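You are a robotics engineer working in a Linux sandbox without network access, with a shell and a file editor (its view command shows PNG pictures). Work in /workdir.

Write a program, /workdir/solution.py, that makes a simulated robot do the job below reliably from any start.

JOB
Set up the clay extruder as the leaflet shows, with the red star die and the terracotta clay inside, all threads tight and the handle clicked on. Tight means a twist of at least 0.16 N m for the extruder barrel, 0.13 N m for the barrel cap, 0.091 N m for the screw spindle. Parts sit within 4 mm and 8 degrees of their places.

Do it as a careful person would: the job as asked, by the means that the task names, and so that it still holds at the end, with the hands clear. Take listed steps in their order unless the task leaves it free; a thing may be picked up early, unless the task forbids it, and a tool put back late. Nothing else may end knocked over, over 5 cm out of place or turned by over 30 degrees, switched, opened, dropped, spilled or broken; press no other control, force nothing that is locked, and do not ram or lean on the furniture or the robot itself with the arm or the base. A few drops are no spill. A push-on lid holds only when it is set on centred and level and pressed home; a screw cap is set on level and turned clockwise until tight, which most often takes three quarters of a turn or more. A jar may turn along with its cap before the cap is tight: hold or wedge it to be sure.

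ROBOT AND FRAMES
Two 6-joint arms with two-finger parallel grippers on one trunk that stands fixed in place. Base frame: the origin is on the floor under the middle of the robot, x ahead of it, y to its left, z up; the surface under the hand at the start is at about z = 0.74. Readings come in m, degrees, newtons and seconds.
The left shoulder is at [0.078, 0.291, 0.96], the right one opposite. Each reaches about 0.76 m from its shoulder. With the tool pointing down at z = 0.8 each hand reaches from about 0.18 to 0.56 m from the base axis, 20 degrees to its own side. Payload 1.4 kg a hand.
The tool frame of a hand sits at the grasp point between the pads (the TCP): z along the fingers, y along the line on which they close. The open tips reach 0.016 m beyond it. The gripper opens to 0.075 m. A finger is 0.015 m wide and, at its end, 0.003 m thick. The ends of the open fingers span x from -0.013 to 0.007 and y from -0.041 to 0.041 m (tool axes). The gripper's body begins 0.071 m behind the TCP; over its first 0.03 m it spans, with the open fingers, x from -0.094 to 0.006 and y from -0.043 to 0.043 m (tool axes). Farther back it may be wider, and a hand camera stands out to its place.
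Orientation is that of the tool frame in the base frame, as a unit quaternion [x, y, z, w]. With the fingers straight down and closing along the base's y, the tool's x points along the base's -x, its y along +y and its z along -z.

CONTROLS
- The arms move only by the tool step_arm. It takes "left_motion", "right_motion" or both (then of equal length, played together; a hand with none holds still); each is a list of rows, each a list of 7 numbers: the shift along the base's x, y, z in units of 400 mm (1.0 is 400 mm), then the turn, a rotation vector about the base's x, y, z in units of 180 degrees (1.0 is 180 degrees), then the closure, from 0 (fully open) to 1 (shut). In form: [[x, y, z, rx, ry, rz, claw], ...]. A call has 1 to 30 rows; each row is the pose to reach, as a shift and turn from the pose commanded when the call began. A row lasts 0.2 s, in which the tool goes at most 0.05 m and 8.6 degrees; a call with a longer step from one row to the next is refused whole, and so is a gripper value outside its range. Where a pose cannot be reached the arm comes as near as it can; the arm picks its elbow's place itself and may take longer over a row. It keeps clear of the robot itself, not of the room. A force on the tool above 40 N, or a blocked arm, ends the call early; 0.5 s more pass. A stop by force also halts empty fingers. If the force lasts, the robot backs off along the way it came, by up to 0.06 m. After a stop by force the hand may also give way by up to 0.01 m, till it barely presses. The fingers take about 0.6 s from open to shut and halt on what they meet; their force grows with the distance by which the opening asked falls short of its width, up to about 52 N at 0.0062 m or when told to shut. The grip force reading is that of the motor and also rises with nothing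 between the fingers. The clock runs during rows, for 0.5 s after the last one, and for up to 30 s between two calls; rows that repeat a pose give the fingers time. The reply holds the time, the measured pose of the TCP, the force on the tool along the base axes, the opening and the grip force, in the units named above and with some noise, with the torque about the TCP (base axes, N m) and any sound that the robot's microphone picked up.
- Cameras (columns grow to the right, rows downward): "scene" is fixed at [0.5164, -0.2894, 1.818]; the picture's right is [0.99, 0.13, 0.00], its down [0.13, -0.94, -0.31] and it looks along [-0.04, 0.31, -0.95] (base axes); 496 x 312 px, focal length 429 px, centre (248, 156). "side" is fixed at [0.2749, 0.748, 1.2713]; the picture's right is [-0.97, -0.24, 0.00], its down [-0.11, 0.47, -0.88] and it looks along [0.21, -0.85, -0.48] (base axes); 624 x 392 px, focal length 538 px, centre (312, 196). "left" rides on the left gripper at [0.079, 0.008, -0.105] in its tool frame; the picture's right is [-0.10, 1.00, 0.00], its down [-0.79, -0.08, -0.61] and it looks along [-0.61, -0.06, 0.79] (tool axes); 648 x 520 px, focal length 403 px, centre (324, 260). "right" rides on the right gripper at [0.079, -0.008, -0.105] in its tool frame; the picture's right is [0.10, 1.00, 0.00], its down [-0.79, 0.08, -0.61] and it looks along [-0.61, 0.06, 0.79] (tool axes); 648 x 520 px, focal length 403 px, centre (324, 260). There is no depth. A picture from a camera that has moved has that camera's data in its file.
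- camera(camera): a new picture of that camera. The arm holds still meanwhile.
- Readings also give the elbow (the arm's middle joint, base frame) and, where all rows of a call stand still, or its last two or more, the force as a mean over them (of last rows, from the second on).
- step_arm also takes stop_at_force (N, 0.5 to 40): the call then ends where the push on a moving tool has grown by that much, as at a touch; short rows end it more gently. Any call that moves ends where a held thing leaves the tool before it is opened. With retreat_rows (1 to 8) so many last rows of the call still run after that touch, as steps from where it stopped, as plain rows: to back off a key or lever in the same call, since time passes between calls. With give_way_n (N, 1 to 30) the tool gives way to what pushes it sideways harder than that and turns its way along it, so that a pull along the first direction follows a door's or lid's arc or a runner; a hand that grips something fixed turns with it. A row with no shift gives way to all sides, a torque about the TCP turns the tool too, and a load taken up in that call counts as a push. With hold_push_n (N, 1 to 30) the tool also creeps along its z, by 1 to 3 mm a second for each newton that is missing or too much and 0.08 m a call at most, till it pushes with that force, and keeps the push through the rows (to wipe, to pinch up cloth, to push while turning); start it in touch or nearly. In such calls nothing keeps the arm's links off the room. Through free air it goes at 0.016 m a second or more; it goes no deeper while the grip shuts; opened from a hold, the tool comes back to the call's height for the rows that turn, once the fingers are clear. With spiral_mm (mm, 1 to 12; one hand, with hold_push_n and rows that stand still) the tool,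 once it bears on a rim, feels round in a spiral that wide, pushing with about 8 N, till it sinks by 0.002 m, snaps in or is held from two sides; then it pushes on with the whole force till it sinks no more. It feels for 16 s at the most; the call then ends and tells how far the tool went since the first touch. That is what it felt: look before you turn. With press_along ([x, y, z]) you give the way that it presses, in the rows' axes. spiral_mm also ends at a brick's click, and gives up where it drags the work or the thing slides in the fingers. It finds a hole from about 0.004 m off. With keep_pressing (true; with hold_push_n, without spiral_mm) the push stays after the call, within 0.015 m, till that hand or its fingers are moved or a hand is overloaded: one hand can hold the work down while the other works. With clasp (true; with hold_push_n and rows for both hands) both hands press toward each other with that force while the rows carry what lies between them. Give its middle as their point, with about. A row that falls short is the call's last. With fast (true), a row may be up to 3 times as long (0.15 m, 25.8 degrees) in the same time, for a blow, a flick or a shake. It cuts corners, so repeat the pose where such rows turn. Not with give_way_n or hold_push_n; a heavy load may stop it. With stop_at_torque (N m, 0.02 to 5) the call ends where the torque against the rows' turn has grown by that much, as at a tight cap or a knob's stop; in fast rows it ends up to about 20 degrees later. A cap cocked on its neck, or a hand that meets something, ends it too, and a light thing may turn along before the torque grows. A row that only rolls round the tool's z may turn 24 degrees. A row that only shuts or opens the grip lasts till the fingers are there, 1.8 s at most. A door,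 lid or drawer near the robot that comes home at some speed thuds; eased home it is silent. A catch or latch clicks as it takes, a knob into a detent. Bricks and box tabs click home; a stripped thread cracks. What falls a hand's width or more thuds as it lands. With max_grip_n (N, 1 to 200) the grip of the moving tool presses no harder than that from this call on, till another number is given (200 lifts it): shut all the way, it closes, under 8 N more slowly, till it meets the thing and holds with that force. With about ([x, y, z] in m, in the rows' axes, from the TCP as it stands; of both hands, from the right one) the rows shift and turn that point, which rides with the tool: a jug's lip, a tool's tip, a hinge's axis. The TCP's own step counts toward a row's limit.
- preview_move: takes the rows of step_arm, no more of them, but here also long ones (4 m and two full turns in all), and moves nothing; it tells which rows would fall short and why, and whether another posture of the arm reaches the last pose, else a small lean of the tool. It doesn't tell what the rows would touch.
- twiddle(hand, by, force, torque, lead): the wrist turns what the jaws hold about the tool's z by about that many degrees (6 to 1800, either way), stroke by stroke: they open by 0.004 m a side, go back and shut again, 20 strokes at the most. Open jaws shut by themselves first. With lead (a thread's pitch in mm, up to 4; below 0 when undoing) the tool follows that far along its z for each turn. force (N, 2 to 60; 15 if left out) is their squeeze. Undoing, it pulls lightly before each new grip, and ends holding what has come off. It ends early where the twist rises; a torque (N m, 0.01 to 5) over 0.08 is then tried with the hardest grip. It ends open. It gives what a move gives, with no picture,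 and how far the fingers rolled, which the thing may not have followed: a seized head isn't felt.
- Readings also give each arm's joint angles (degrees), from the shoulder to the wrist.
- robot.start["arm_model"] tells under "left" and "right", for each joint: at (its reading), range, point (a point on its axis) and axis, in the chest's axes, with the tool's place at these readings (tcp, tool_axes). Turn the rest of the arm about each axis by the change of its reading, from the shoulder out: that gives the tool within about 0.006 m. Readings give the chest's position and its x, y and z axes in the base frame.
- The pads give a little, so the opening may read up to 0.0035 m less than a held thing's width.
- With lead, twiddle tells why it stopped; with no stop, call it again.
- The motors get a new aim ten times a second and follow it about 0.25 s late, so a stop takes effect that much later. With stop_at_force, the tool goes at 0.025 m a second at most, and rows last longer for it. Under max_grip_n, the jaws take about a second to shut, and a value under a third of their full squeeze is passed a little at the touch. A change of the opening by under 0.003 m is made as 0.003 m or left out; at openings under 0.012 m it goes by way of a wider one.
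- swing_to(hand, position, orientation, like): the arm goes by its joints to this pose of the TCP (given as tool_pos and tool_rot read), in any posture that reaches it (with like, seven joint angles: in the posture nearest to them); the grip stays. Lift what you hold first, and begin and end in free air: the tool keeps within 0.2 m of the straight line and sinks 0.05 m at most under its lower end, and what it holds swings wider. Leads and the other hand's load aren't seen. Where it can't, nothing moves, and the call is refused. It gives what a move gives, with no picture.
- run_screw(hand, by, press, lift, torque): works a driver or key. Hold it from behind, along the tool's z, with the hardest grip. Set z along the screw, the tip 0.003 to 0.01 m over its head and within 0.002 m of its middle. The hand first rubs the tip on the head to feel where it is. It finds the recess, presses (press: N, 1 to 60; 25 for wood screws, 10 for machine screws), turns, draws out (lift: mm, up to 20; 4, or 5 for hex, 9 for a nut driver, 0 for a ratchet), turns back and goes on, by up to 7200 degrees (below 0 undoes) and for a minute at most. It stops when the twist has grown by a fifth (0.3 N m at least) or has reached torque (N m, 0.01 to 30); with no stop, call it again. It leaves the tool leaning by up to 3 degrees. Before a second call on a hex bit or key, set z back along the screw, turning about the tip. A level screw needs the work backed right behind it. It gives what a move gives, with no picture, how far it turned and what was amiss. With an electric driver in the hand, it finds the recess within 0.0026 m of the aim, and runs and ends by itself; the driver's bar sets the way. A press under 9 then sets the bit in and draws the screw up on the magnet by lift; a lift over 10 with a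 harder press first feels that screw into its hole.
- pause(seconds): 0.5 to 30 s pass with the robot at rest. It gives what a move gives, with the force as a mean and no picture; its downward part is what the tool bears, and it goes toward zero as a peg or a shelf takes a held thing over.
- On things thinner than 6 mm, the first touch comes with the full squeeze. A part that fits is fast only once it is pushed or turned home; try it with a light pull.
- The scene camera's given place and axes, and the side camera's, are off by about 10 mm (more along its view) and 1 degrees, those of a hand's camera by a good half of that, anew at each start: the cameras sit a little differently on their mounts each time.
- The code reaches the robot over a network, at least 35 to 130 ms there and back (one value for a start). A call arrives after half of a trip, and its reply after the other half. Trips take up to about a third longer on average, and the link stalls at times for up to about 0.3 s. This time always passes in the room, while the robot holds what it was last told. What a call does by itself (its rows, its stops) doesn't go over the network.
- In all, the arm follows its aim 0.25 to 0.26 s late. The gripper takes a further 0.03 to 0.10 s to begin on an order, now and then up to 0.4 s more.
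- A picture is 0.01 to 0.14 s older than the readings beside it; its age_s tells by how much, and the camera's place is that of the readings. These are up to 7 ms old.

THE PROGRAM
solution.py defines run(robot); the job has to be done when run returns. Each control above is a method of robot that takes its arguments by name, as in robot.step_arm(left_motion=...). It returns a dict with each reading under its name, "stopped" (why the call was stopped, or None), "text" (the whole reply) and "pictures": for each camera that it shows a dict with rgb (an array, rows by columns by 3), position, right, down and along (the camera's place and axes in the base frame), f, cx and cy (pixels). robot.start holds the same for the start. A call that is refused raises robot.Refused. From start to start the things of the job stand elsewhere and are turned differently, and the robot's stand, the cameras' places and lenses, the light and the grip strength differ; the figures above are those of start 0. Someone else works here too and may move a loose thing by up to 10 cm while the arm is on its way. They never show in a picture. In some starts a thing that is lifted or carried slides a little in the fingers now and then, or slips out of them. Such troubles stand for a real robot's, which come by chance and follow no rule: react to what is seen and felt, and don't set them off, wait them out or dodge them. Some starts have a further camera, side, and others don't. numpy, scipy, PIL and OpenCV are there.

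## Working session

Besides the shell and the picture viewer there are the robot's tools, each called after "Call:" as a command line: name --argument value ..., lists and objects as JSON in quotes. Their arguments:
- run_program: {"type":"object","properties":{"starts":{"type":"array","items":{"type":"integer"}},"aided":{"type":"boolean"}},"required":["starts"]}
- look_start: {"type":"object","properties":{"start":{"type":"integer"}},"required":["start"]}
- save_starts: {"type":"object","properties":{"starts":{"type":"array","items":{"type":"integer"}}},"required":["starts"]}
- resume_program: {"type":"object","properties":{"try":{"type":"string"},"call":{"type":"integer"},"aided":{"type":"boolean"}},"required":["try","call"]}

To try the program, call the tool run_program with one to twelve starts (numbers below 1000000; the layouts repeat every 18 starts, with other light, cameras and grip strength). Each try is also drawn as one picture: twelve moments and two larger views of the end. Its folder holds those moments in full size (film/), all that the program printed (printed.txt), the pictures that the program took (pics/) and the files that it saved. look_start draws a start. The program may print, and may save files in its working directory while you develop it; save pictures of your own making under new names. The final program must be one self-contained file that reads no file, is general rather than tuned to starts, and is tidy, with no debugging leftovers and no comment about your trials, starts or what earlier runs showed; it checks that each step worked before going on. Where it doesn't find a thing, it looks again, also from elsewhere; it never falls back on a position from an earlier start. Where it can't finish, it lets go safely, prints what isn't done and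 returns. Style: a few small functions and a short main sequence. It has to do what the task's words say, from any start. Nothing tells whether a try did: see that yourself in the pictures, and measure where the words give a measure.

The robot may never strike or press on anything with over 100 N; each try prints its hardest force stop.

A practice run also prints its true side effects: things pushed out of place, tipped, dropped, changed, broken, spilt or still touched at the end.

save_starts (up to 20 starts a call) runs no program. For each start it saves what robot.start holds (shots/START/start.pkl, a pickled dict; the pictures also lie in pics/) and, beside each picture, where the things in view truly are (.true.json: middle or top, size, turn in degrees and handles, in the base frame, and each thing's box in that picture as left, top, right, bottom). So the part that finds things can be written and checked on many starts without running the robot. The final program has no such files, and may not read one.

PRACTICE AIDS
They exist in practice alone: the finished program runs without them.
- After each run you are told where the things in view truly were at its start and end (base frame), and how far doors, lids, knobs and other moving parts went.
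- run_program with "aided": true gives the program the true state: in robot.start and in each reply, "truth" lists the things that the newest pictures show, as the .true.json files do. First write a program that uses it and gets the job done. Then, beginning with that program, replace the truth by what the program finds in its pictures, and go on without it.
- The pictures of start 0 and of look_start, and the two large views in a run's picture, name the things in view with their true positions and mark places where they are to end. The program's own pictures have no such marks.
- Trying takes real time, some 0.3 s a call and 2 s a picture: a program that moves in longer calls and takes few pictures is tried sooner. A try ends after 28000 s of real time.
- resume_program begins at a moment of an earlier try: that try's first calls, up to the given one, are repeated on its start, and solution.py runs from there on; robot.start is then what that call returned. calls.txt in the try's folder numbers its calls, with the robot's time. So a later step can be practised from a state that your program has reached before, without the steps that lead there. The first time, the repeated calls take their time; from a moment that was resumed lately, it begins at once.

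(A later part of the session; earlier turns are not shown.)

```bash
cd /workdir; cat src/e_parts.py src/f_room.py src/g_plan.py src/h_cell.py
```

```text
# ---------------------------------------------------------------- parts

# Tints: the ranges of coolness, warmth and lightness, as measured against the table.
RED, TERRACOTTA = ((-3, -0.6), (-0.3, 0.12), (-3, 3)), ((-1.15, -0.65), (0.25, 0.8), (-3, 3))
YELLOW, BLACK = ((-0.7, -0.2), (0.45, 3), (-3, 3)), ((-0.45, -0.1), (-0.35, 0.05), (-3, -0.3))
STEEL, CREAM = ((-0.4, 0), (-0.3, 0.05), (-3, 3)), ((-0.4, -0.15), (-0.2, 0.05), (-0.2, 3))

Hold = collections.namedtuple("Hold", "x z width twist")   # twist: by how much a squeeze there can turn the part
Thread = collections.namedtuple("Thread", "lead pitch hold twist")   # pitch, hold: of the grasp; twist: tight, in N m


class Part(Body):
    """A part. Its frame has the origin in the middle of its lower end, and z upward as it is built in.

    tilts: the ways it can lie on the table. holds: where it can be gripped, the first for building.
    pinch: the point of the tool that goes there. force: of the grip. entry, landing, seat: how high over
    the table its lower end is when it meets the rim, when it has gone in, and when it is home.
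    """

    def __init__(self, name, solids, tint, tilts, holds, pinch, force, heights, thread=None):
        super().__init__(solids, tint=tint)
        self.name, self.holds, self.pinch, self.force, self.thread = name, holds, np.array(pinch, float), force, thread
        self.entry, self.landing, self.seat = heights
        self.travel, self.opening = (self.landing - 5, self.entry + 25), holds[0].width + 22
        corners = np.vstack([solid.corners for solid in solids])
        self.height, self.radius = corners[:, 2].max(), norm(corners[:, :2], axis=1).max()
        self.round = np.ptp(corners[:, 0]) < 1.2 * np.ptp(corners[:, 1])
        self.rests = [self.grounded(frame(ry=tilt) @ frame(z=-self.height / 2)) for tilt in tilts]
        self.points = filling(solids)
        self.state, self.holder, self.held, self.width, self.origin = "loose", None, None, holds[0].width, None
        self.pitch, self.yaw = 0.0, 0.0

    def grounded(self, pose):
        """The pose, raised or lowered so that the part touches the table."""
        return raised(pose, TABLE - min(apply(pose, solid.corners)[:, 2].min() for solid in self.solids))

    def turned(self, pose, yaw):
        """The pose, turned about the vertical through the part's middle."""
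        middle = apply(pose, (0, 0, self.height / 2))
        return frame(*middle, rz=yaw) @ frame(*-middle) @ pose

    def turnings(self, pose, step):
        """The pose turned in all the ways that differ, step degrees apart."""
        half = 180 if self.round else 90
        return [pose] if self.round and abs(pose[2, 2]) > 0.7 else [self.turned(pose, yaw) for yaw in range(-half, half, step)]

    def lyings(self, spot, step):
        """The poses in which it can lie at that spot of the table."""
        return [pose for rest in self.rests for pose in self.turnings(frame(*spot) @ rest, step)]

    def grasp(self, pitch, hold=None):
        """The tool's pose in the part's frame when it grips there."""
        hold = hold or self.holds[0]
        return frame(hold.x, 0, hold.z) @ pointing(0, pitch) @ frame(*-self.pinch)


def filling(solids, step=4.0):
    """Points that fill the solids."""
    found = []
    for solid in solids:
        low, high = solid.corners.min(0), solid.corners.max(0)
        axes = [np.linspace(a + 0.5, b - 0.5, math.ceil((b - a) / step) + 1) for a, b in zip(low, high)]
        grid = np.stack(np.meshgrid(*axes), -1).reshape(-1, 3)
        found.append(grid[(grid @ solid.planes[:, :3].T + solid.planes[:, 3]).max(1) < 1])
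    return np.vstack(found)


def kit():
    """The parts in the leaflet's order."""
    return [
        Part("die", [disc(12.8, 0, 13, 0.6)], RED, [0], [Hold(0, 9.5, 25.6, 0)], (2, 0, 12), 20, (66, 61.7, 61.7)),
        Part("barrel", [disc(21.3, 0, 22.3), disc(15, 22.3, 95, 1.4)], STEEL, [95],
             [Hold(0, z, 30, 35) for z in (56, 78)], (0, 0, 6), 45, (66, 62.5, 56.7), Thread(2, 45, Hold(0, 70, 30, 0), 0.16)),
        Part("clay", [disc(10, 0, 49.5, 1.5)], TERRACOTTA, [0], [Hold(0, 39, 20, 20)], (1, 0, 10), 5, (152, 130, 75)),
        Part("piston", [disc(10.7, 0, 22, 1.2)], YELLOW, [0], [Hold(0, 17.5, 21.4, 0)], (2, 0, 12), 20, (152, 143, 125)),
        Part("cap", [disc(19.4, 0, 22)], BLACK, [0], [Hold(0, 12, 38.8, 0)], (1, 0, 9), 45, (152, 148, 142),
             Thread(2, 45, None, 0.13)),
        Part("spindle", [disc(3.8, 0, 51.5, 1.8), disc(13.2, 51.5, 67, 1), disc(4, 67, 79, 1.8)], STEEL, [90],
             [Hold(0, 59, 26, 20), Hold(0, 33, 7.6, 50), Hold(0, 15, 7.6, 50)], (0, 0, 9), 45, (164, 160.3, 148.4),
             Thread(3, 55, None, 0.091)),
        Part("handle", [disc(11.5, 0, 12), box((-42, -11, 12), (42, 11, 24), 2.3)], YELLOW, [0],
             [Hold(x, 17, 22, 50) for x in (0, -22)], (1, 0, 10), 45, (227.4, 218, 216)),
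    ]
# ---------------------------------------------------------------- clearance and ways

def finger_balls(gap):
    """Rows of (x, y, z, radius) that cover the fingers, in the tool frame."""
    balls = []
    for z, thick in ((13, 3), (7, 4), (0, 5.5), (-9, 7), (-20, 11), (-35, 19), (-52, 28)):
        radius = thick / 2 + 0.5
        for x in np.linspace(7 - radius, 0.88 * z - 19 + radius, 3 if z > 5 else 5):
            balls += [(x, side * (gap + thick) / 2, z, radius) for side in (1, -1)]
    return np.array(balls)


BODY_BALLS = np.array([(x, y, -84, 15) for x in (-8, -32, -56, -80) for y in (-36, -12, 12, 36)]
                      + [(-44, 0, z, 33) for z in (-115, -140, -170, -200)]
                      + [(x, 0, -115, 9) for x in (0, 15, 30, 45, 60)] + [(82, y, -110, 17) for y in (-8, 8)])


def placed(pose, balls):
    return np.c_[apply(pose, balls[:, :3]), balls[:, 3]]


def hand_balls(pose, gap):
    return placed(pose, np.vstack([finger_balls(gap), BODY_BALLS]))


def arm_balls(arm, q):
    """Balls along the arm from the shoulder to the wrist, and over the motor that stands out there."""
    poses = links(arm.sign, q + arm.zero, arm.errors)
    joints = [pose[:3, 3] for pose in poses[1:5]] + [apply(poses[3], (WRIST, 0, 55))]
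    return np.vstack([np.c_[np.linspace(a, b, 8), [45] * 8] for a, b in zip(joints, joints[1:])])


class Room:
    """What stands in the way, as points."""

    def __init__(self, clouds):
        self.tree = cKDTree(np.vstack(clouds))

    def clearance(self, balls, enough=40.0):
        gaps = self.tree.query(balls[:, :3], distance_upper_bound=enough + balls[:, 3].max())[0] - balls[:, 3]
        return min(gaps.min(), enough)


def travel(arm, goal, room, load=None, gap=None):
    """Takes the tool, and the part it holds, to the goal by the shortest way that keeps clear."""
    cargo = np.zeros((0, 4)) if load is None else np.c_[apply(load.held, load.points[::5]), [3] * len(load.points[::5])]
    carried = np.vstack([finger_balls(gap or arm.gap), BODY_BALLS, cargo])

    def clearance(q):
        pose = arm.tool_at(q)
        balls = np.vstack([placed(pose, carried), arm_balls(arm, q)])
        return min(room.clearance(balls), (balls[:, 2] - balls[:, 3]).min() - TABLE, 2 * arm.off_trunk(pose) + 20)

    def detours(pose):
        back = frame(rz=arm.bearing(pose[:3, 3]))[:3, 0]
        stops = [frame(*(-pull * back + (0, 0, lift))) @ pose
                 for lift, pull in ((50, 0), (50, 70), (110, 30), (100, 130), (180, 90))]
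        return [()] + [(arm.joints_for(stop),) for stop in stops if arm.slack(stop) > 1]
    end = arm.joints_for(goal)
    if arm.slack(goal) < 0:
        raise Setback(f"the {arm.side} arm cannot reach that far")
    routes = [(*out, *middle, *into, end) for out in detours(arm.pose) for into in detours(goal)
              for middle in ((), (arm.home,))]
    routes.sort(key=lambda route: norm(np.diff([arm.joints, *route], axis=0), axis=1).sum() + 5 * len(route))
    wanted = min(25, clearance(arm.joints) - 2, clearance(end) - 2)
    legs = {}

    def leg(a, b):
        key = (*a, *b)
        if key not in legs:
            legs[key] = min(clearance(q) for q in np.linspace(a, b, 3 + int(norm(b - a) / 3)))
        return legs[key]
    best = max(routes, key=lambda route: min(wanted, *(leg(a, b) for a, b in zip((arm.joints,) + route, route)))) \
        if leg(arm.joints, end) < wanted else (end,)
    arm.play(best, gap=gap)


# ---------------------------------------------------------------- choosing grasps

PITCHES = sorted({*range(-135, 136, 15), *range(25, 56, 5), -130, -55, -50, -40, 130, 140})
RISE = 45.0   # a part is approached from this far above

Grasp = collections.namedtuple("Grasp", "mark pitch hold gap pose")   # pose: of the part, once it is squeezed
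NO_GRASP = Grasp(0, 0, None, 0, None)


def rating(arm, pose, gap, room):
    """How good a tool pose at the table is: above 0 it can be used, and 1 is ample."""
    marks = [(arm.slack(pose) - 1) / 10]
    if min(marks) > 0:
        balls = hand_balls(pose, gap)
        low = balls[:, 2] - balls[:, 3] - TABLE
        marks += [(low.min() - 2) * 5, (low[-len(BODY_BALLS):].min() - 4) / 12]
    if min(marks) > 0:
        marks += [(min(room.clearance(balls + (0, 0, up, 0)) for up in (0, 15, 30)) - 2) / 12]
    if min(marks) > 0:
        marks += [(room.clearance(arm_balls(arm, arm.joints_for(pose))) - 5) / 20, (arm.slack(raised(pose, RISE)) - 1) / 10]
    return min(1.0, *marks)


def grips(part):
    """The (pitch, hold) pairs at which the fingers close on nothing but the hold."""
    own = Room([part.points])
    return [(pitch, hold) for hold in part.holds for pitch in PITCHES
            if own.clearance(hand_balls(part.grasp(pitch, hold), hold.width + 6)) > 1]


def grasps(arm, part, pose, room, choices, plain=False):
    """The best grasp for each (pitch, hold) of the part at that pose; plain leaves out the slanted ones."""
    free = part.round and abs(pose[2, 2]) > 0.7
    spins = range(0, 360, 30 if plain else 10) if free else (0, 180) if plain or not part.round else range(0, 360, 15)
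    own, best = Room([apply(pose, part.points)]), {}
    for (pitch, hold), twist in itertools.product(choices, (0,) if free or plain else (0, -20, 20, -35, 35, -50, 50)):
        gap = min(OPEN, (hold.width + 20 * abs(math.sin(math.radians(twist)))) / math.cos(math.radians(twist)) + 17)
        hand = part.grasp(pitch, hold)
        for spin in spins if abs(twist) <= hold.twist else ():
            spun = pose @ frame(rz=spin)
            if (spun @ hand)[2, 2] > -0.55:
                continue
            middle = apply(spun, (hold.x, 0, hold.z))
            turned = frame(*middle, rz=twist) @ frame(*-middle) @ spun
            tool = turned @ hand
            askew = abs((heading(tool) - arm.bearing(middle) + 180) % 360 - 180)
            worth = (1 - abs(twist) / 70) * (1 - abs(tool[2, 1])) * (1 - askew / 2000) * (1 if hold is part.holds[0] else 0.7)
            so_far = best.get((pitch, hold), NO_GRASP).mark
            mark = worth > so_far and worth * rating(arm, tool, gap, room)
            if mark > so_far and twist:
                swing = room.clearance(np.c_[apply(turned, part.points[::5]), [2] * len(part.points[::5])])
                mark *= min(1, max(swing / 8, 0.3), own.clearance(hand_balls(tool, gap)) / 5)
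            if mark > so_far:
                best[pitch, hold] = Grasp(mark, pitch, hold, gap, turned)
    return best


def turning_range(arm, axis, grasp, heights, span=110):
    """The least and the greatest yaw, at most span apart, at which a grasp reaches these heights on the axis."""
    ahead = round(arm.bearing(axis))
    yaws = [yaw for yaw in range(ahead - 55, ahead + 56, 5)
            if all(arm.slack(frame(*axis + (0, 0, z), rz=yaw) @ grasp) > 5 for z in heights)]
    if not yaws:
        return None
    spare = max(yaws[-1] - yaws[0] - span, 0) / 2
    return yaws[0] + spare, yaws[-1] - spare


def building_grips(cell, part):
    """The (pitch, hold) pairs with which the left hand can build the part in, and how well each suits that."""
    suits, room = {}, cell.room(without=part)
    for pitch, hold in grips(part):
        hand = part.grasp(pitch, hold)
        yaws = hold is part.holds[0] and 25 <= pitch <= 90 and turning_range(cell.left, cell.axis, hand, part.travel)
        if yaws:
            body = placed(cell.on_axis(part.landing, np.mean(yaws)) @ hand, BODY_BALLS)
            clear = min(room.clearance(body), (body[:, 2] - body[:, 3]).min() - TABLE)
            suits[pitch, hold] = min(1, np.ptp(yaws) / (80 if part.thread else 30), clear / 12) - pitch / 2000
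    return {grip: suit for grip, suit in suits.items() if suit > 0}


def building_grasp(cell, part, pose, room, suits, plain=False):
    options = grasps(cell.left, part, pose, room, suits, plain).items()
    return max([grasp._replace(mark=grasp.mark * suits[grip]) for grip, grasp in options], key=lambda grasp: grasp.mark,
               default=NO_GRASP)


def staging(cell, part, room, suits):
    """How to lay the part where the left hand can take it well: (mark, arm, grasp, new pose)."""
    takes = {arm: grasps(arm, part, part.pose, room, grips(part)) for arm in (cell.left, cell.right)}
    spots = [(x, y) for x in range(320, 541, 40) for y in range(-120, 441, 40)]
    reach = max(part.radius, part.height / 2)
    spare = {spot: room.clearance(np.array([[*spot, TABLE + 10, reach]]), 60) for spot in spots}
    spots.sort(key=lambda spot: norm(np.subtract(spot, (370, part.middle[1] / 2 + 30))) / 6 - spare[spot])
    ideal = max((grasp.mark for take in takes.values() for grasp in take.values()), default=0)
    best = (0, None, None, None)
    for spot in [spot for spot in spots if spare[spot] > 20][:14]:
        for pose in part.lyings(spot, 30) if best[0] < 0.85 * ideal else ():
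            then = building_grasp(cell, part, pose, room, suits, True).mark
            for arm, take in takes.items():
                choices = [grip for grip in take if take[grip].mark * then > best[0] / 0.95]
                for grip, put in grasps(arm, part, pose, room, choices, True).items():
                    mark = take[grip].mark * min(put.mark / (1 if put.hold is part.holds[0] else 0.7), then)
                    if mark > best[0]:
                        best = (mark, arm, take[grip], put.pose)
    return best


# ---------------------------------------------------------------- the work cell

class Cell:
    """The arms, the stand with what is built on it, the loose parts and the things to keep clear of."""

    def __init__(self, robot):
        self.robot, self.left, self.right = robot, Arm(robot, "left"), Arm(robot, "right")
        self.tower, self.parts = Body(STAND), kit()
        self.clutter, self.top = np.zeros((0, 3)), 65.9

    @property
    def axis(self):
        return self.tower.pose[:3, 3]

    def on_axis(self, height, yaw=0.0):
        return frame(*self.axis + (0, 0, height), rz=yaw)

    def other(self, arm):
        return self.right if arm is self.left else self.left

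    def room(self, arm=None, without=None):
        """Everything on the table but one part and, if an arm is named, the other arm."""
        clouds = [apply(part.pose, part.points) for part in self.parts if part is not without and part.pose is not None]
        if arm:
            other = self.other(arm)
            balls = np.vstack([hand_balls(other.pose, other.gap), arm_balls(other, other.joints)])
            clouds += [balls[:, :3] + balls[:, 3:] * side for side in np.vstack([np.eye(3), -np.eye(3)])]
        return Room([self.clutter, apply(self.tower.pose, filling(STAND, 6)), *clouds])

    def add(self, part):
        """Counts the part as built in."""
        part.pose, part.state = self.on_axis(part.seat, part.yaw), "built"
        self.tower.solids += [Solid(solid.corners + (0, 0, part.seat)) for solid in part.solids]
        self.top = max(self.top, part.seat + part.height)
```

```bash
cd /workdir; cat src/i_finding.py src/j_handling.py
```

```text
# ---------------------------------------------------------------- finding things on the table

CELL = 4.0
SPOTS = np.stack(np.meshgrid(np.arange(272, 860, CELL), np.arange(-420, 600, CELL), indexing="ij"), -1)
KIT_SPREAD = 480.0   # the parts are sought this far round the stand


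def overlook(arm, sides):
    """Pictures of the near and the far part of the table from above these places along y."""
    views = []
    for y, k in itertools.product(sides, range(3)):
        pose = frame(270 + 35 * k, y, 980 + 35 * k) @ pointing(arm.bearing((300, y)) / 2, 14 * k - 3)
        arm.play([arm.joints_for(pose)], gap=OPEN)
        views.append(arm.look())
    return views


def overhead(view, image, height):
    """The image laid onto the level plane at that height over the table; 0 outside the picture."""
    pixels = view.pixels(np.dstack([SPOTS, np.full(SPOTS.shape[:2], TABLE + height)]))
    return sample(image, pixels) * view.shows(pixels)


def likely_spots(views, tint, known, radius, height):
    """The places on the table where the views show most of that tint in a patch of about that radius."""
    seen, like, covered = np.sum([[overhead(view, image * mask, height) for image in (1, view.likeness(tint), view.off_green)]
                                  for view in views for mask in [view.clear_of(known, 5)]], 0)
    brush = cv2.getStructuringElement(cv2.MORPH_ELLIPSE, (int(3 * radius / CELL) | 1,) * 2)
    broad = cv2.morphologyEx(covered / (seen + 0.2), cv2.MORPH_OPEN, brush)
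    patch = cv2.GaussianBlur(np.maximum(like / (seen + 0.2) - broad, 0), (0, 0), 0.6 * radius / CELL)
    peaks = (patch == cv2.dilate(patch, brush)) & (patch > 0.04)
    for body in known[:1]:
        peaks &= norm(SPOTS - body.middle[:2], axis=2) < KIT_SPREAD
    return SPOTS[peaks][np.argsort(-patch[peaks])[:5]]


def find_stand(views):
    """The pose of the stand, as well as uncalibrated views tell it."""
    stand, fits = Body(STAND, tint=CREAM), []
    for spot in likely_spots(views, CREAM, [], 60, 25):
        stand.pose = frame(*spot, TABLE)
        for view in best_views(views, stand, 2):
            merit = view.shift_onto(stand, [frame(*spot, TABLE, rz=yaw) for yaw in range(-60, 61, 6)], 40)
            fits.append((merit, stand.pose))
    LOG('stand', [(round(m, 2), p[:2, 3].round(), round(heading(p))) for m, p in sorted(fits, key=lambda f: -f[0])[:4]])
    merit, pose = max(fits, key=lambda fit: fit[0], default=(0, None))
    if merit < 0.45:
        raise Setback("the stand is not to be seen")
    return pose


def confirm(view, part, poses, reach):
    """Fits the part, which lies on the table near one of these poses, to the view; gives how well, up to 1."""
    merit = view.shift_onto(part, poses, reach)
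    share = track([(view, part)], nudging((part, frame(*part.middle))), [4, 4, 2, 0, 0, 6], reaches=(4, 2.5, 1.5, 1))[0]
    LOG('confirm', getattr(part, 'name', 'tower'), round(float(merit), 2), round(share, 2), part.middle.round())
    return (merit + share) / 2


def find_part(views, part, known):
    """The pose of a loose part on the table, or None."""
    fits = []
    for spot in likely_spots(views, part.tint, known, max(part.radius, part.height / 4), part.rests[0][2, 3] - TABLE + 8):
        part.pose = frame(*spot) @ part.rests[0]
        seen = [(confirm(view, part, part.lyings(spot, 12), 10 + part.height / 3), part.pose) for view in best_views(views, part, 3)]
        if seen:
            fits.append((sum(merit for merit, _ in seen) / (len(seen) + 0.3), max(seen, key=lambda fit: fit[0])[1]))
    merit, pose = max(fits, key=lambda fit: fit[0], default=(0, None))
    LOG('find', part.name, [(round(float(m), 2), *p[:2, 3].round().astype(int).tolist()) for m, p in sorted(fits, key=lambda f: -f[0])])
    return pose if merit > 0.38 else None


def find_clutter(views, known):
    """Points that fill whatever else stands on the table; what is broad is taken to be tall."""
    masks = [view.clear_of(known, 8) for view in views]
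    greens = [cv2.erode(np.float32(cv2.medianBlur(view.off_green, 5) < 0.6), np.ones((7, 7))) for view in views]
    filled, layers = True, []
    for height in (10, 18, 26, 34, 42):
        seen = sum(overhead(view, mask, height) for view, mask in zip(views, masks))
        through = sum(overhead(view, green, height) for view, green in zip(views, greens))
        filled = filled & (cv2.medianBlur(np.uint8((seen > 1.5) & (through < 0.5)), 3) > 0)
        layers.append((height, filled))
    broad = cv2.morphologyEx(np.uint8(filled), cv2.MORPH_OPEN, np.ones((17, 17))) > 0
    layers += [(2, layers[0][1])] + [(height, broad) for height in range(60, 300, 25)]
    return np.vstack([np.insert(SPOTS[layer], 2, TABLE + height, 1) for height, layer in layers])


def learn_arm(cell, arm, views):
    """Calibrates the arm on the stand. The left arm comes first and fixes the stand's place."""
    if not any(map(fit_mount, [View(cell.robot.start["pictures"][arm.side], arm), *views])):
        raise Setback(f"the {arm.side} camera does not show the fingers")
    for view in views:
        view.locate()
    first = arm is cell.left
    stand = Body(STAND, find_stand(views) if first else cell.tower.pose, CREAM)
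    calibrate(arm, stand, views, [40, 40, 8] if first else [0.01] * 3)
    cell.tower.pose = stand.pose
    for view in views:
        view.locate()


def survey(cell, aside):
    """Finds the stand, the loose parts and the clutter, looking from that far aside of the usual places."""
    views, tower = [], cell.tower
    for arm, sides in ((cell.left, (430, 130)), (cell.right, (-130,))):
        own = overlook(arm, np.add(sides, aside))
        if not arm.calibrated:
            learn_arm(cell, arm, own)
        arm.play([arm.home])
        views += own
    found = find_stand(views)
    if norm(change(tower.pose, found)) > 15:
        tower.pose = found
        for view in best_views(views, tower, 1):
            confirm(view, tower, [found], 12)
    known = [tower]
    for view in views:
        view.screens.append(tower)
    for part in sorted(cell.parts, key=lambda part: -len(part.points)):
        if part.state in ("loose", "offered"):
            part.pose = find_part(views, part, known)
            part.state = part.state if part.pose is None else "loose"
        if part.state != "loose":
            part.pose = cell.on_axis(part.seat if part.state == "built" else part.landing, part.yaw)
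        known += [part] * (part.pose is not None)
    cell.clutter = find_clutter(views, known)
    SAVE(cell, f'survey{REC.n}')


# ---------------------------------------------------------------- taking and laying down

def park(cell, arm):
    if norm(arm.joints - arm.home) > 8:
        travel(arm, arm.tool_at(arm.home), cell.room(arm))


def find_in_hand(part, view):
    """Fits the held part to the picture, wherever between the fingers it has slid; False if that fails."""
    arm = part.holder
    if arm.gap < part.width - 6:
        raise Setback(f"the {part.name} is not in the hand")
    pivot = arm.pose @ frame(*part.pinch)
    guesses = [pivot @ frame(ry=turn) @ inv(pivot) @ arm.pose @ part.held @ frame(z=-slide)
               for slide, turn in [(0, 0), (6, 0), (-6, 0), (0, 10), (0, -10), (11, 0), (0, 22), (0, -22)]]
    seen = best_fit(view, part, guesses, pivot, [2.5, 0.7, 2.5, 1, 5, 1]) > 0.4
    part.pose = part.pose if seen else guesses[0]
    part.held = inv(arm.pose) @ part.pose
    return seen


def find_below(arm, part):
    """Looks at the part on the table from close by."""
    if confirm(arm.look(), part, part.turnings(part.pose, 10), 30) < 0.4:
        raise Setback(f"the {part.name} is not where it was")
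    TLOG(None, part)


def pick(cell, arm, part, grasp):
    """Takes the part and lifts it; False if it lies too far from where the grasp was planned."""
    LOG('PICK', part.name, arm.side, round(grasp.mark, 2), grasp.pitch, grasp.hold, round(grasp.gap), 't', arm.reply['t'])
    park(cell, cell.other(arm))
    planned, hand = part.pose, part.grasp(grasp.pitch, grasp.hold)
    travel(arm, raised(grasp.pose @ hand, RISE), cell.room(arm), gap=grasp.gap)
    find_below(arm, part)
    goal = part.pose @ inv(planned) @ grasp.pose @ hand
    LOG('  pregrasp', change(planned, part.pose).round(1))
    if norm(change(grasp.pose @ hand, goal)) > 12 or arm.slack(goal) < 0:
        return False
    arm.move(raised(goal, 14))
    arm.settle(raised(goal, 12), part.pinch, 2.5, tries=2)
    arm.move(goal)
    arm.settle(goal, part.pinch, 1.5, tries=4)
    LOG('  miss', change(goal, arm.pose).round(1))
    arm.grip(0, part.force)
    LOG('  gap', round(arm.gap, 1))
    if abs(arm.gap - grasp.hold.width + 1.5) > 4:
        raise Setback(f"the fingers missed the {part.name}")
    part.holder, part.width, part.origin = arm, grasp.hold.width, goal @ inv(hand)
    part.held = frame(*(inv(arm.pose) @ goal)[:3, 3] * [1, 0, 1]) @ inv(hand)
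    arm.move(raised(goal, RISE))
    find_in_hand(part, arm.look())
    TLOG(cell, part)
    return True


def let_go(arm, part):
    """Opens the fingers and draws them back."""
    arm.grip(part.opening)
    part.holder = None
    arm.move(arm.pose @ frame(z=-20), raised(arm.pose @ frame(z=-35), 20))


def lay_down(cell, part, pose):
    arm = part.holder
    travel(arm, raised(pose @ inv(part.held), RISE), cell.room(arm, part), part)
    find_in_hand(part, arm.look())
    goal = pose @ inv(part.held)
    arm.move(raised(goal, 10))
    arm.move(raised(goal, -1), free=False, pace=6)
    arm.play([arm.joints], free=False, push=1.5)
    LOG('  laid', change(goal, arm.pose).round(1), arm.reply[arm.side + '_force'])
    arm.grip(part.width + 17)
    part.pose, part.holder, part.state = pose, None, "loose"
    arm.move(raised(arm.pose, RISE))


def fetch(cell, part):
    """Gets the part into the left hand, held fit for building, and gives the pitch; may lay it elsewhere first."""
    suits, room = building_grips(cell, part), cell.room(without=part)
    for moves in range(6):
        grasp = building_grasp(cell, part, part.pose, room, suits)
        if grasp.mark < 0.5 - 0.15 * moves or not grasp.mark:
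            mark, arm, take, pose = staging(cell, part, room, suits)
            if mark > 1.5 * grasp.mark:
                if pick(cell, arm, part, take):
                    lay_down(cell, part, pose)
                    find_below(arm, part)
                continue
        if not grasp.mark:
            break
        if pick(cell, cell.left, part, grasp):
            return grasp.pitch
    raise Setback(f"there is no way to take the {part.name}")
```

```bash
cd /workdir; cat src/k_building.py src/l_main.py src/x_dev.py
```

```text
# ---------------------------------------------------------------- building

PUSH = 8.0   # N; bearing down keeps the loose stand from turning along


def watch(cell, height, poses):
    """Takes the right camera to where it sees the tower from the side, clear of these left tool poses."""
    left, right, target = cell.left, cell.right, cell.axis + (0, 0, height)
    busy = Room([np.vstack([hand_balls(p, left.gap), arm_balls(left, left.joints_for(p))])[:, :3] for p in poses])
    room, options = cell.room(right), []
    for yaw, pitch, distance in itertools.product((0, 15, 30, 45), (0, 10, 20, 30, 40), (300, 350, 400, 450, 520)):
        pose = right.eye_on(target, right.bearing(target) + yaw, pitch, distance)
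        if right.slack(pose) > 5 and pose[2, 3] > TABLE + 90 and room.clearance(hand_balls(pose, right.gap)) > 25:
            sight = target - apply(pose, right.mount[:3, 3])
            apart = math.degrees(math.atan2(sight[1], sight[0])) - left.bearing(target)
            balls = np.vstack([hand_balls(pose, right.gap), arm_balls(right, right.joints_for(pose))])
            mark = busy.clearance(balls, 120) / 10 - abs(apart - 85) / 20 - abs(pitch - 10) / 10 - distance / 100
            options.append((mark, pose))
    if not options:
        raise Setback("the right camera cannot get a view of the stand")
    travel(right, max(options, key=lambda option: option[0])[1], room)


def two_views(cell, part):
    """Pictures of the tower from both hands, roughly laid on it."""
    left, tower = cell.left, cell.tower
    own, side = left.look(), cell.right.look()
    own.screens += [part, tower]
    across = own.pose[:3, 0] * [1, 1, 0]
    guesses = [frame(*across * step) @ raised(tower.pose, up) for step, up in [(0, 0), (7, 0), (-7, 0), (0, 5), (0, -5), (14, 0), (-14, 0)]]
    best_fit(own, tower, guesses, tower.pose, [2, 2, 2, 0, 0, 1])
    side.screens.append(Fingers(left.pose, left.gap))
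    side.turn_onto(tower, 24)
    side.screens += [part, tower]
    return own, side


def fit_both(cell, part, views, pivot, spread):
    """Fits the part and the tower to both views; gives the shares of the part and of the tower in each."""
    tower = cell.tower
    arrange = nudging((part, pivot), (tower, tower.pose), (views[1], cell.on_axis(cell.top)))
    shares = track([(view, body) for body in (part, tower) for view in views], arrange,
                   [*spread, 2, 2, 2, 0, 0, 1, 3, 3, 3, 0.4, 0.4, 0.4], reaches=(6, 4, 3, 2, 1.5, 1))
    LOG('both', np.round(shares, 2), 'part', np.r_[change(tower.pose, part.pose)[:3], part.pose[:2, 2] * 57.3].round(1), 'tower', cell.axis.round(1))
    TLOG(cell, part)
    if shares[3] < 0.45:
        raise Setback("the stand is not where it was")
    return shares[:2], shares[2:]


def gauge(cell, part):
    """Measures how the held part and the tower stand to each other."""
    left = cell.left
    part.pose = left.pose @ part.held
    views = two_views(cell, part)
    if track([(views[0], part)], lambda x: None, [1], reaches=(1.5,))[0] < 0.45 and not find_in_hand(part, views[0]):
        raise Setback(f"the {part.name} is not to be made out in the hand")
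    fit_both(cell, part, views, left.pose @ frame(*part.pinch), [1.5, 0.7, 1.5, 1, 3, 1])
    part.held = inv(left.pose) @ part.pose


def measure(cell, part, height):
    """How high the released part stands upright on the tower; None if it is not seen there."""
    part.pose = cell.on_axis(height, part.yaw)
    views = two_views(cell, part)
    part.pose = cell.on_axis(height, part.yaw)
    shares, _ = fit_both(cell, part, views, part.pose, [1, 1, 2, 1.5, 1.5, 0 if part.round else 6])
    offset = change(cell.on_axis(0, part.yaw), part.pose)
    part.yaw += offset[5]
    return offset[2] if max(shares) > 0.6 and norm(offset[:2]) < 3 and norm(offset[3:5]) < 6 else None


def over(cell, part, height, yaw):
    """The tool pose, at that yaw, that holds the part upright on the tower's axis."""
    return cell.on_axis(height, yaw - heading(inv(part.held))) @ inv(part.held)


def held_height(cell, part):
    return (cell.left.pose @ part.held)[2, 3] - cell.axis[2]


def set_on(cell, part, yaws):
    """Brings the held part over the tower, centres it and lowers it until it has gone in."""
    left, yaw = cell.left, yaws[1]
    travel(left, over(cell, part, part.entry + 22, yaw), cell.room(left, part), part)
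    part.pose, part.state = left.pose @ part.held, "offered"
    watch(cell, part.entry + 10, [over(cell, part, part.entry, turn) for turn in yaws])
    gauge(cell, part)
    for _ in range(4):
        left.move(over(cell, part, part.entry + 8, yaw))
        gauge(cell, part)
        left.settle(over(cell, part, part.entry, yaw), part.held[:3, 3], 1, 6)
        LOG('  settled', REL(cell, part))
        left.sink(held_height(cell, part) - max(part.landing - 2, part.entry - 7), free=False)
        LOG('  sunk', REL(cell, part), left.reply['left_force'])
        left.move(over(cell, part, part.landing, yaw), pace=4, free=False, push=2)
        LOG('  landed', REL(cell, part), left.reply['left_force'])
        gauge(cell, part)
        if held_height(cell, part) < (part.entry + part.landing) / 2 + 0.5:
            return
    raise Setback(f"the {part.name} does not go in")


def arc(cell, hand, height, start, end):
    """The joint angles that take a grasp round the tower's axis."""
    yaws = np.linspace(start, end, 2 + int(abs(end - start) / 7.5))[1:]
    return [cell.left.joints_for(cell.on_axis(height, yaw) @ hand) for yaw in yaws]


def start_thread(cell, part, yaws):
    """Gives the held part its first turn, so that it stands by itself."""
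    hand = inv(cell.on_axis(0)) @ over(cell, part, 0, 0)
    cell.left.play(arc(cell, hand, held_height(cell, part), *yaws[::-1]), free=False, push=3)
    LOG('first', REL(cell, part), cell.left.reply['left_force'], cell.left.reply['left_moment'])


def stroke(cell, part, hand, height, yaws, idle):
    """Takes a new grip and turns the part clockwise, in short steps once it resists; True if it is tight.

    idle gathers the moments that the joints' friction shows while the thread runs freely.
    """
    left, (low, yaw) = cell.left, yaws
    left.play(arc(cell, hand, height, heading(left.pose), yaw), gap=part.opening)
    left.settle(cell.on_axis(height, yaw) @ hand, part.pinch, 2, tries=3)
    SLOG(cell, part, '  back', hand, height)
    step, gap, surplus = 4, 0, 0
    while yaw > low + 2 and surplus < 0.35:
        start, yaw = yaw, max(yaw - step, low)
        left.play(arc(cell, hand, height, start, yaw), free=False, gap=gap, push=PUSH, max_grip_n=200)
        SLOG(cell, part, '  probe', hand, height)
        moment, gap = left.reply["left_moment"][2], None
        idle += [moment] * (moment < 0.25)
        twist = moment - np.median(idle)
        surplus += max(twist - part.thread.twist, 0)
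        step = 3 if twist > 0.06 else 16 if height < part.seat + 2.2 else 48
    LOG('stroke', round(surplus, 2), round(np.median(idle), 2))
    left.grip(part.opening)
    return surplus >= 0.35


def inspect(cell, part, hand, yaws, height):
    """Takes both cameras to the tower and measures the part that was set on it."""
    poses = [cell.on_axis(part.landing, yaw) @ hand for yaw in yaws]
    travel(cell.left, raised(poses[1] @ frame(z=-35), 20), cell.room(cell.left), gap=part.opening)
    watch(cell, part.entry + 10, poses)
    return measure(cell, part, height)


def misplaced(part):
    part.state = "loose"
    return Setback(f"the {part.name} is not in its place")


def screw_down(cell, part):
    """Turns the part that stands on the tower until it is tight and home."""
    left, hand = cell.left, part.grasp(part.thread.pitch, part.thread.hold)
    yaws, idle = turning_range(left, cell.axis, hand, (part.seat, part.landing), 100), [0.15]
    height = inspect(cell, part, hand, yaws, (part.landing + part.seat) / 2 if part.state == "turned" else part.landing)
    if height is None:
        raise misplaced(part)
    part.state = "turned"
    left.move(cell.on_axis(height, yaws[1]) @ hand)
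    for count in range(1, 40):
        if stroke(cell, part, hand, height, yaws, idle):
            let_go(left, part)
            if (measure(cell, part, height) or math.inf) > part.seat + 2:
                raise Setback(f"the {part.name} binds before it is home")
            return
        height = max(part.seat, height - np.ptp(yaws) / 360 * part.thread.lead)
        if count % 4 == 0:
            height = measure(cell, part, height) or height
    raise Setback(f"the {part.name} does not get tight")


def click_on(cell, part):
    """Presses the part that rests on the tower down, ever harder, until it is heard to snap."""
    left, hand = cell.left, part.grasp(part.pitch)
    height = inspect(cell, part, hand, [part.yaw] * 2, part.landing)
    if height is None:
        raise misplaced(part)
    if not left.snaps:
        left.move(cell.on_axis(height, part.yaw) @ hand)
        left.settle(cell.on_axis(height, part.yaw) @ hand, part.pinch, 1.5, tries=4)
        left.grip(0)
        for push in range(8, 37, 4):
            left.play([left.joints_for(cell.on_axis(part.seat, part.yaw) @ hand)], free=False, push=push)
            SLOG(cell, part, f'  press {push}', hand, part.seat)
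            if left.snaps:
                break
        let_go(left, part)
        height = measure(cell, part, part.seat) or math.inf
    if not left.snaps or height > part.seat + 2.5:
        raise Setback(f"the {part.name} is not clicked on")


def check_seat(cell, part):
    """Makes sure that a part that is only laid in lies in its place; clay and piston sink out of sight."""
    sinks = part.seat + part.height < cell.top
    height = inspect(cell, part, part.grasp(part.pitch), [part.yaw] * 2, part.landing if sinks else part.seat)
    if height is not None if sinks else height is None or abs(height - part.seat) > 2.5:
        raise misplaced(part)


def build_in(cell, part):
    if part.state == "loose":
        if part.pose is None:
            raise Setback(f"the {part.name} is not to be seen")
        part.pitch = fetch(cell, part)
        yaws = turning_range(cell.left, cell.axis, part.grasp(part.pitch), part.travel, 70 if part.thread else 0)
        part.yaw, cell.left.snaps = yaws[1], 0
        SAVE(cell, part.name + '_held')
        set_on(cell, part, yaws)
        part.state = "set on"
        if part.thread:
            start_thread(cell, part, yaws)
        let_go(cell.left, part)
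    (screw_down if part.thread else click_on if part.name == "handle" else check_seat)(cell, part)
    cell.add(part)
    SAVE(cell, part.name)


# ---------------------------------------------------------------- the job

def withdraw(cell):
    """Empties the hands and parks the arms. A part that is still held is laid back where it was taken."""
    for part in cell.parts:
        arm = part.holder
        if arm and part.state in ("loose", "offered"):
            arm.follow(arm.straight(raised(arm.pose, 30)))
            if arm.gap > part.width - 6:
                lay_down(cell, part, part.origin)
        part.holder = None
    for arm in (cell.right, cell.left):
        if arm.gap < OPEN - 3:
            arm.grip(min(OPEN, arm.gap + 17))
            arm.follow(arm.straight(arm.pose @ frame(z=-15), raised(arm.pose @ frame(z=-25), 25)))
        if cell.tower.pose is None:
            arm.play([arm.home])
        else:
            park(cell, arm)


def build_with_retries(cell, part):
    """Builds the part in. After a setback it looks at the whole table again, each time from other places."""
    for attempt in range(8):
        try:
            if attempt or cell.tower.pose is None:
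                withdraw(cell)
                survey(cell, (0, -60, 60)[attempt % 3])
            build_in(cell, part)
            return True
        except (Setback, cell.robot.Refused) as trouble:
            print("Setback:", trouble)
            LOG('SETBACK', trouble)
    return False


def finish(cell):
    for _ in range(3):
        try:
            return withdraw(cell)
        except (Setback, cell.robot.Refused) as trouble:
            print("Setback:", trouble)
            LOG('SETBACK', trouble)


def job(robot):
    cell = Cell(robot)
    done = all(build_with_retries(cell, part) for part in cell.parts)
    finish(cell)
    undone = [part.name for part in cell.parts if part.state != "built"]
    print("The extruder is set up." if done else "Not built in: " + ", ".join(undone))


# dev harness
import pickle, traceback, time
np.set_printoptions(precision=2, suppress=True, linewidth=200)
LINES = []
def LOG(*a):
    LINES.append(f"[{REC.n if REC else 0}] " + ' '.join(str(x) for x in a))
    if LOUD: print(LINES[-1])
REC = None; LOUD = False
class Rec:
    def __init__(s, robot):
        s.r = robot; s.start = robot.start; s.Refused = robot.Refused; s.log = [('start', {}, s.strip(robot.start))]; s.n = 0
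        s.truth = {t['name']: t for t in robot.start.get('truth') or []}
    def strip(s, r):
        r = dict(r)
        if r.get('pictures'): r['pictures'] = {k: dict({a: b for a, b in p.items() if a != 'rgb'}, **({'png': p['png'] if 'png' in p else cv2.imencode('.png', p['rgb'])[1]} if RESUME else {})) for k, p in r['pictures'].items()}
        return r
    def __getattr__(s, name):
        def call(**k):
            s.n += 1
            t0 = time.time()
            try: r = getattr(s.r, name)(**k); r['real'] = (t0, time.time())
            except s.Refused as e:
                s.log.append((name, k, dict(refused=str(e)))); raise
            s.log.append((name, k, s.strip(r))); s.truth.update({t['name']: t for t in r.get('truth') or []}); return r
        return call
RESUME = None
class Hybrid:
    """replays an earlier try's replies up to a call, then goes on live"""
    def __init__(s, robot, name, until):
        import glob
        s.r, s.until, s.i, s.Refused = robot, until, 0, robot.Refused
        s.d = sorted(glob.glob(f'/workdir/runs/{name}*'))[-1]; s.log = pickle.load(open(s.d + '/log.pkl', 'rb')); s.start = s.get(0)
    def get(s, i):
        r = dict(s.log[i][2])
        if 'refused' in r: raise s.Refused(r['refused'])
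        if r.get('pictures'): r['pictures'] = {c: dict(p, rgb=cv2.imdecode(p['png'], 1)) if 'png' in p else old_picture(s.d, s.log, i, c) for c, p in r['pictures'].items()}
        return r
    def __getattr__(s, name):
        def call(**k):
            s.i += 1
            if s.i > s.until: return getattr(s.r, name)(**k)
            assert s.log[s.i][0] == name, f'diverged at {s.i}'
            return s.get(s.i)
        return call
def old_picture(d, log, i, cam):
    import glob, os
    num = lambda f: int(os.path.basename(f).split('_')[0])
    f = f'{d}/pics/000_{cam}.png' if i == 0 else sorted((f for f in glob.glob(d + '/pics/*.png') if num(f) > 0), key=num)[sum(1 for l in log[1:i] if l[2].get('pictures'))]
    return dict(log[i][2]['pictures'][cam], rgb=cv2.imread(f)[..., ::-1].copy())
def run(robot):
    global REC
    if RESUME and type(robot).__name__ != 'Replay': robot = Hybrid(robot, *RESUME)
    REC = Rec(robot)
    try: main(REC)
    except Exception: print(traceback.format_exc()[-700:]); LOG(traceback.format_exc())
    finally:
        if type(robot).__name__ != 'Replay':
            pickle.dump(REC.log, open('log.pkl', 'wb')); open('lines.txt', 'w').write('\n'.join(LINES) + '\n')
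def TRUTH(name):
    return REC.truth.get(name)
```

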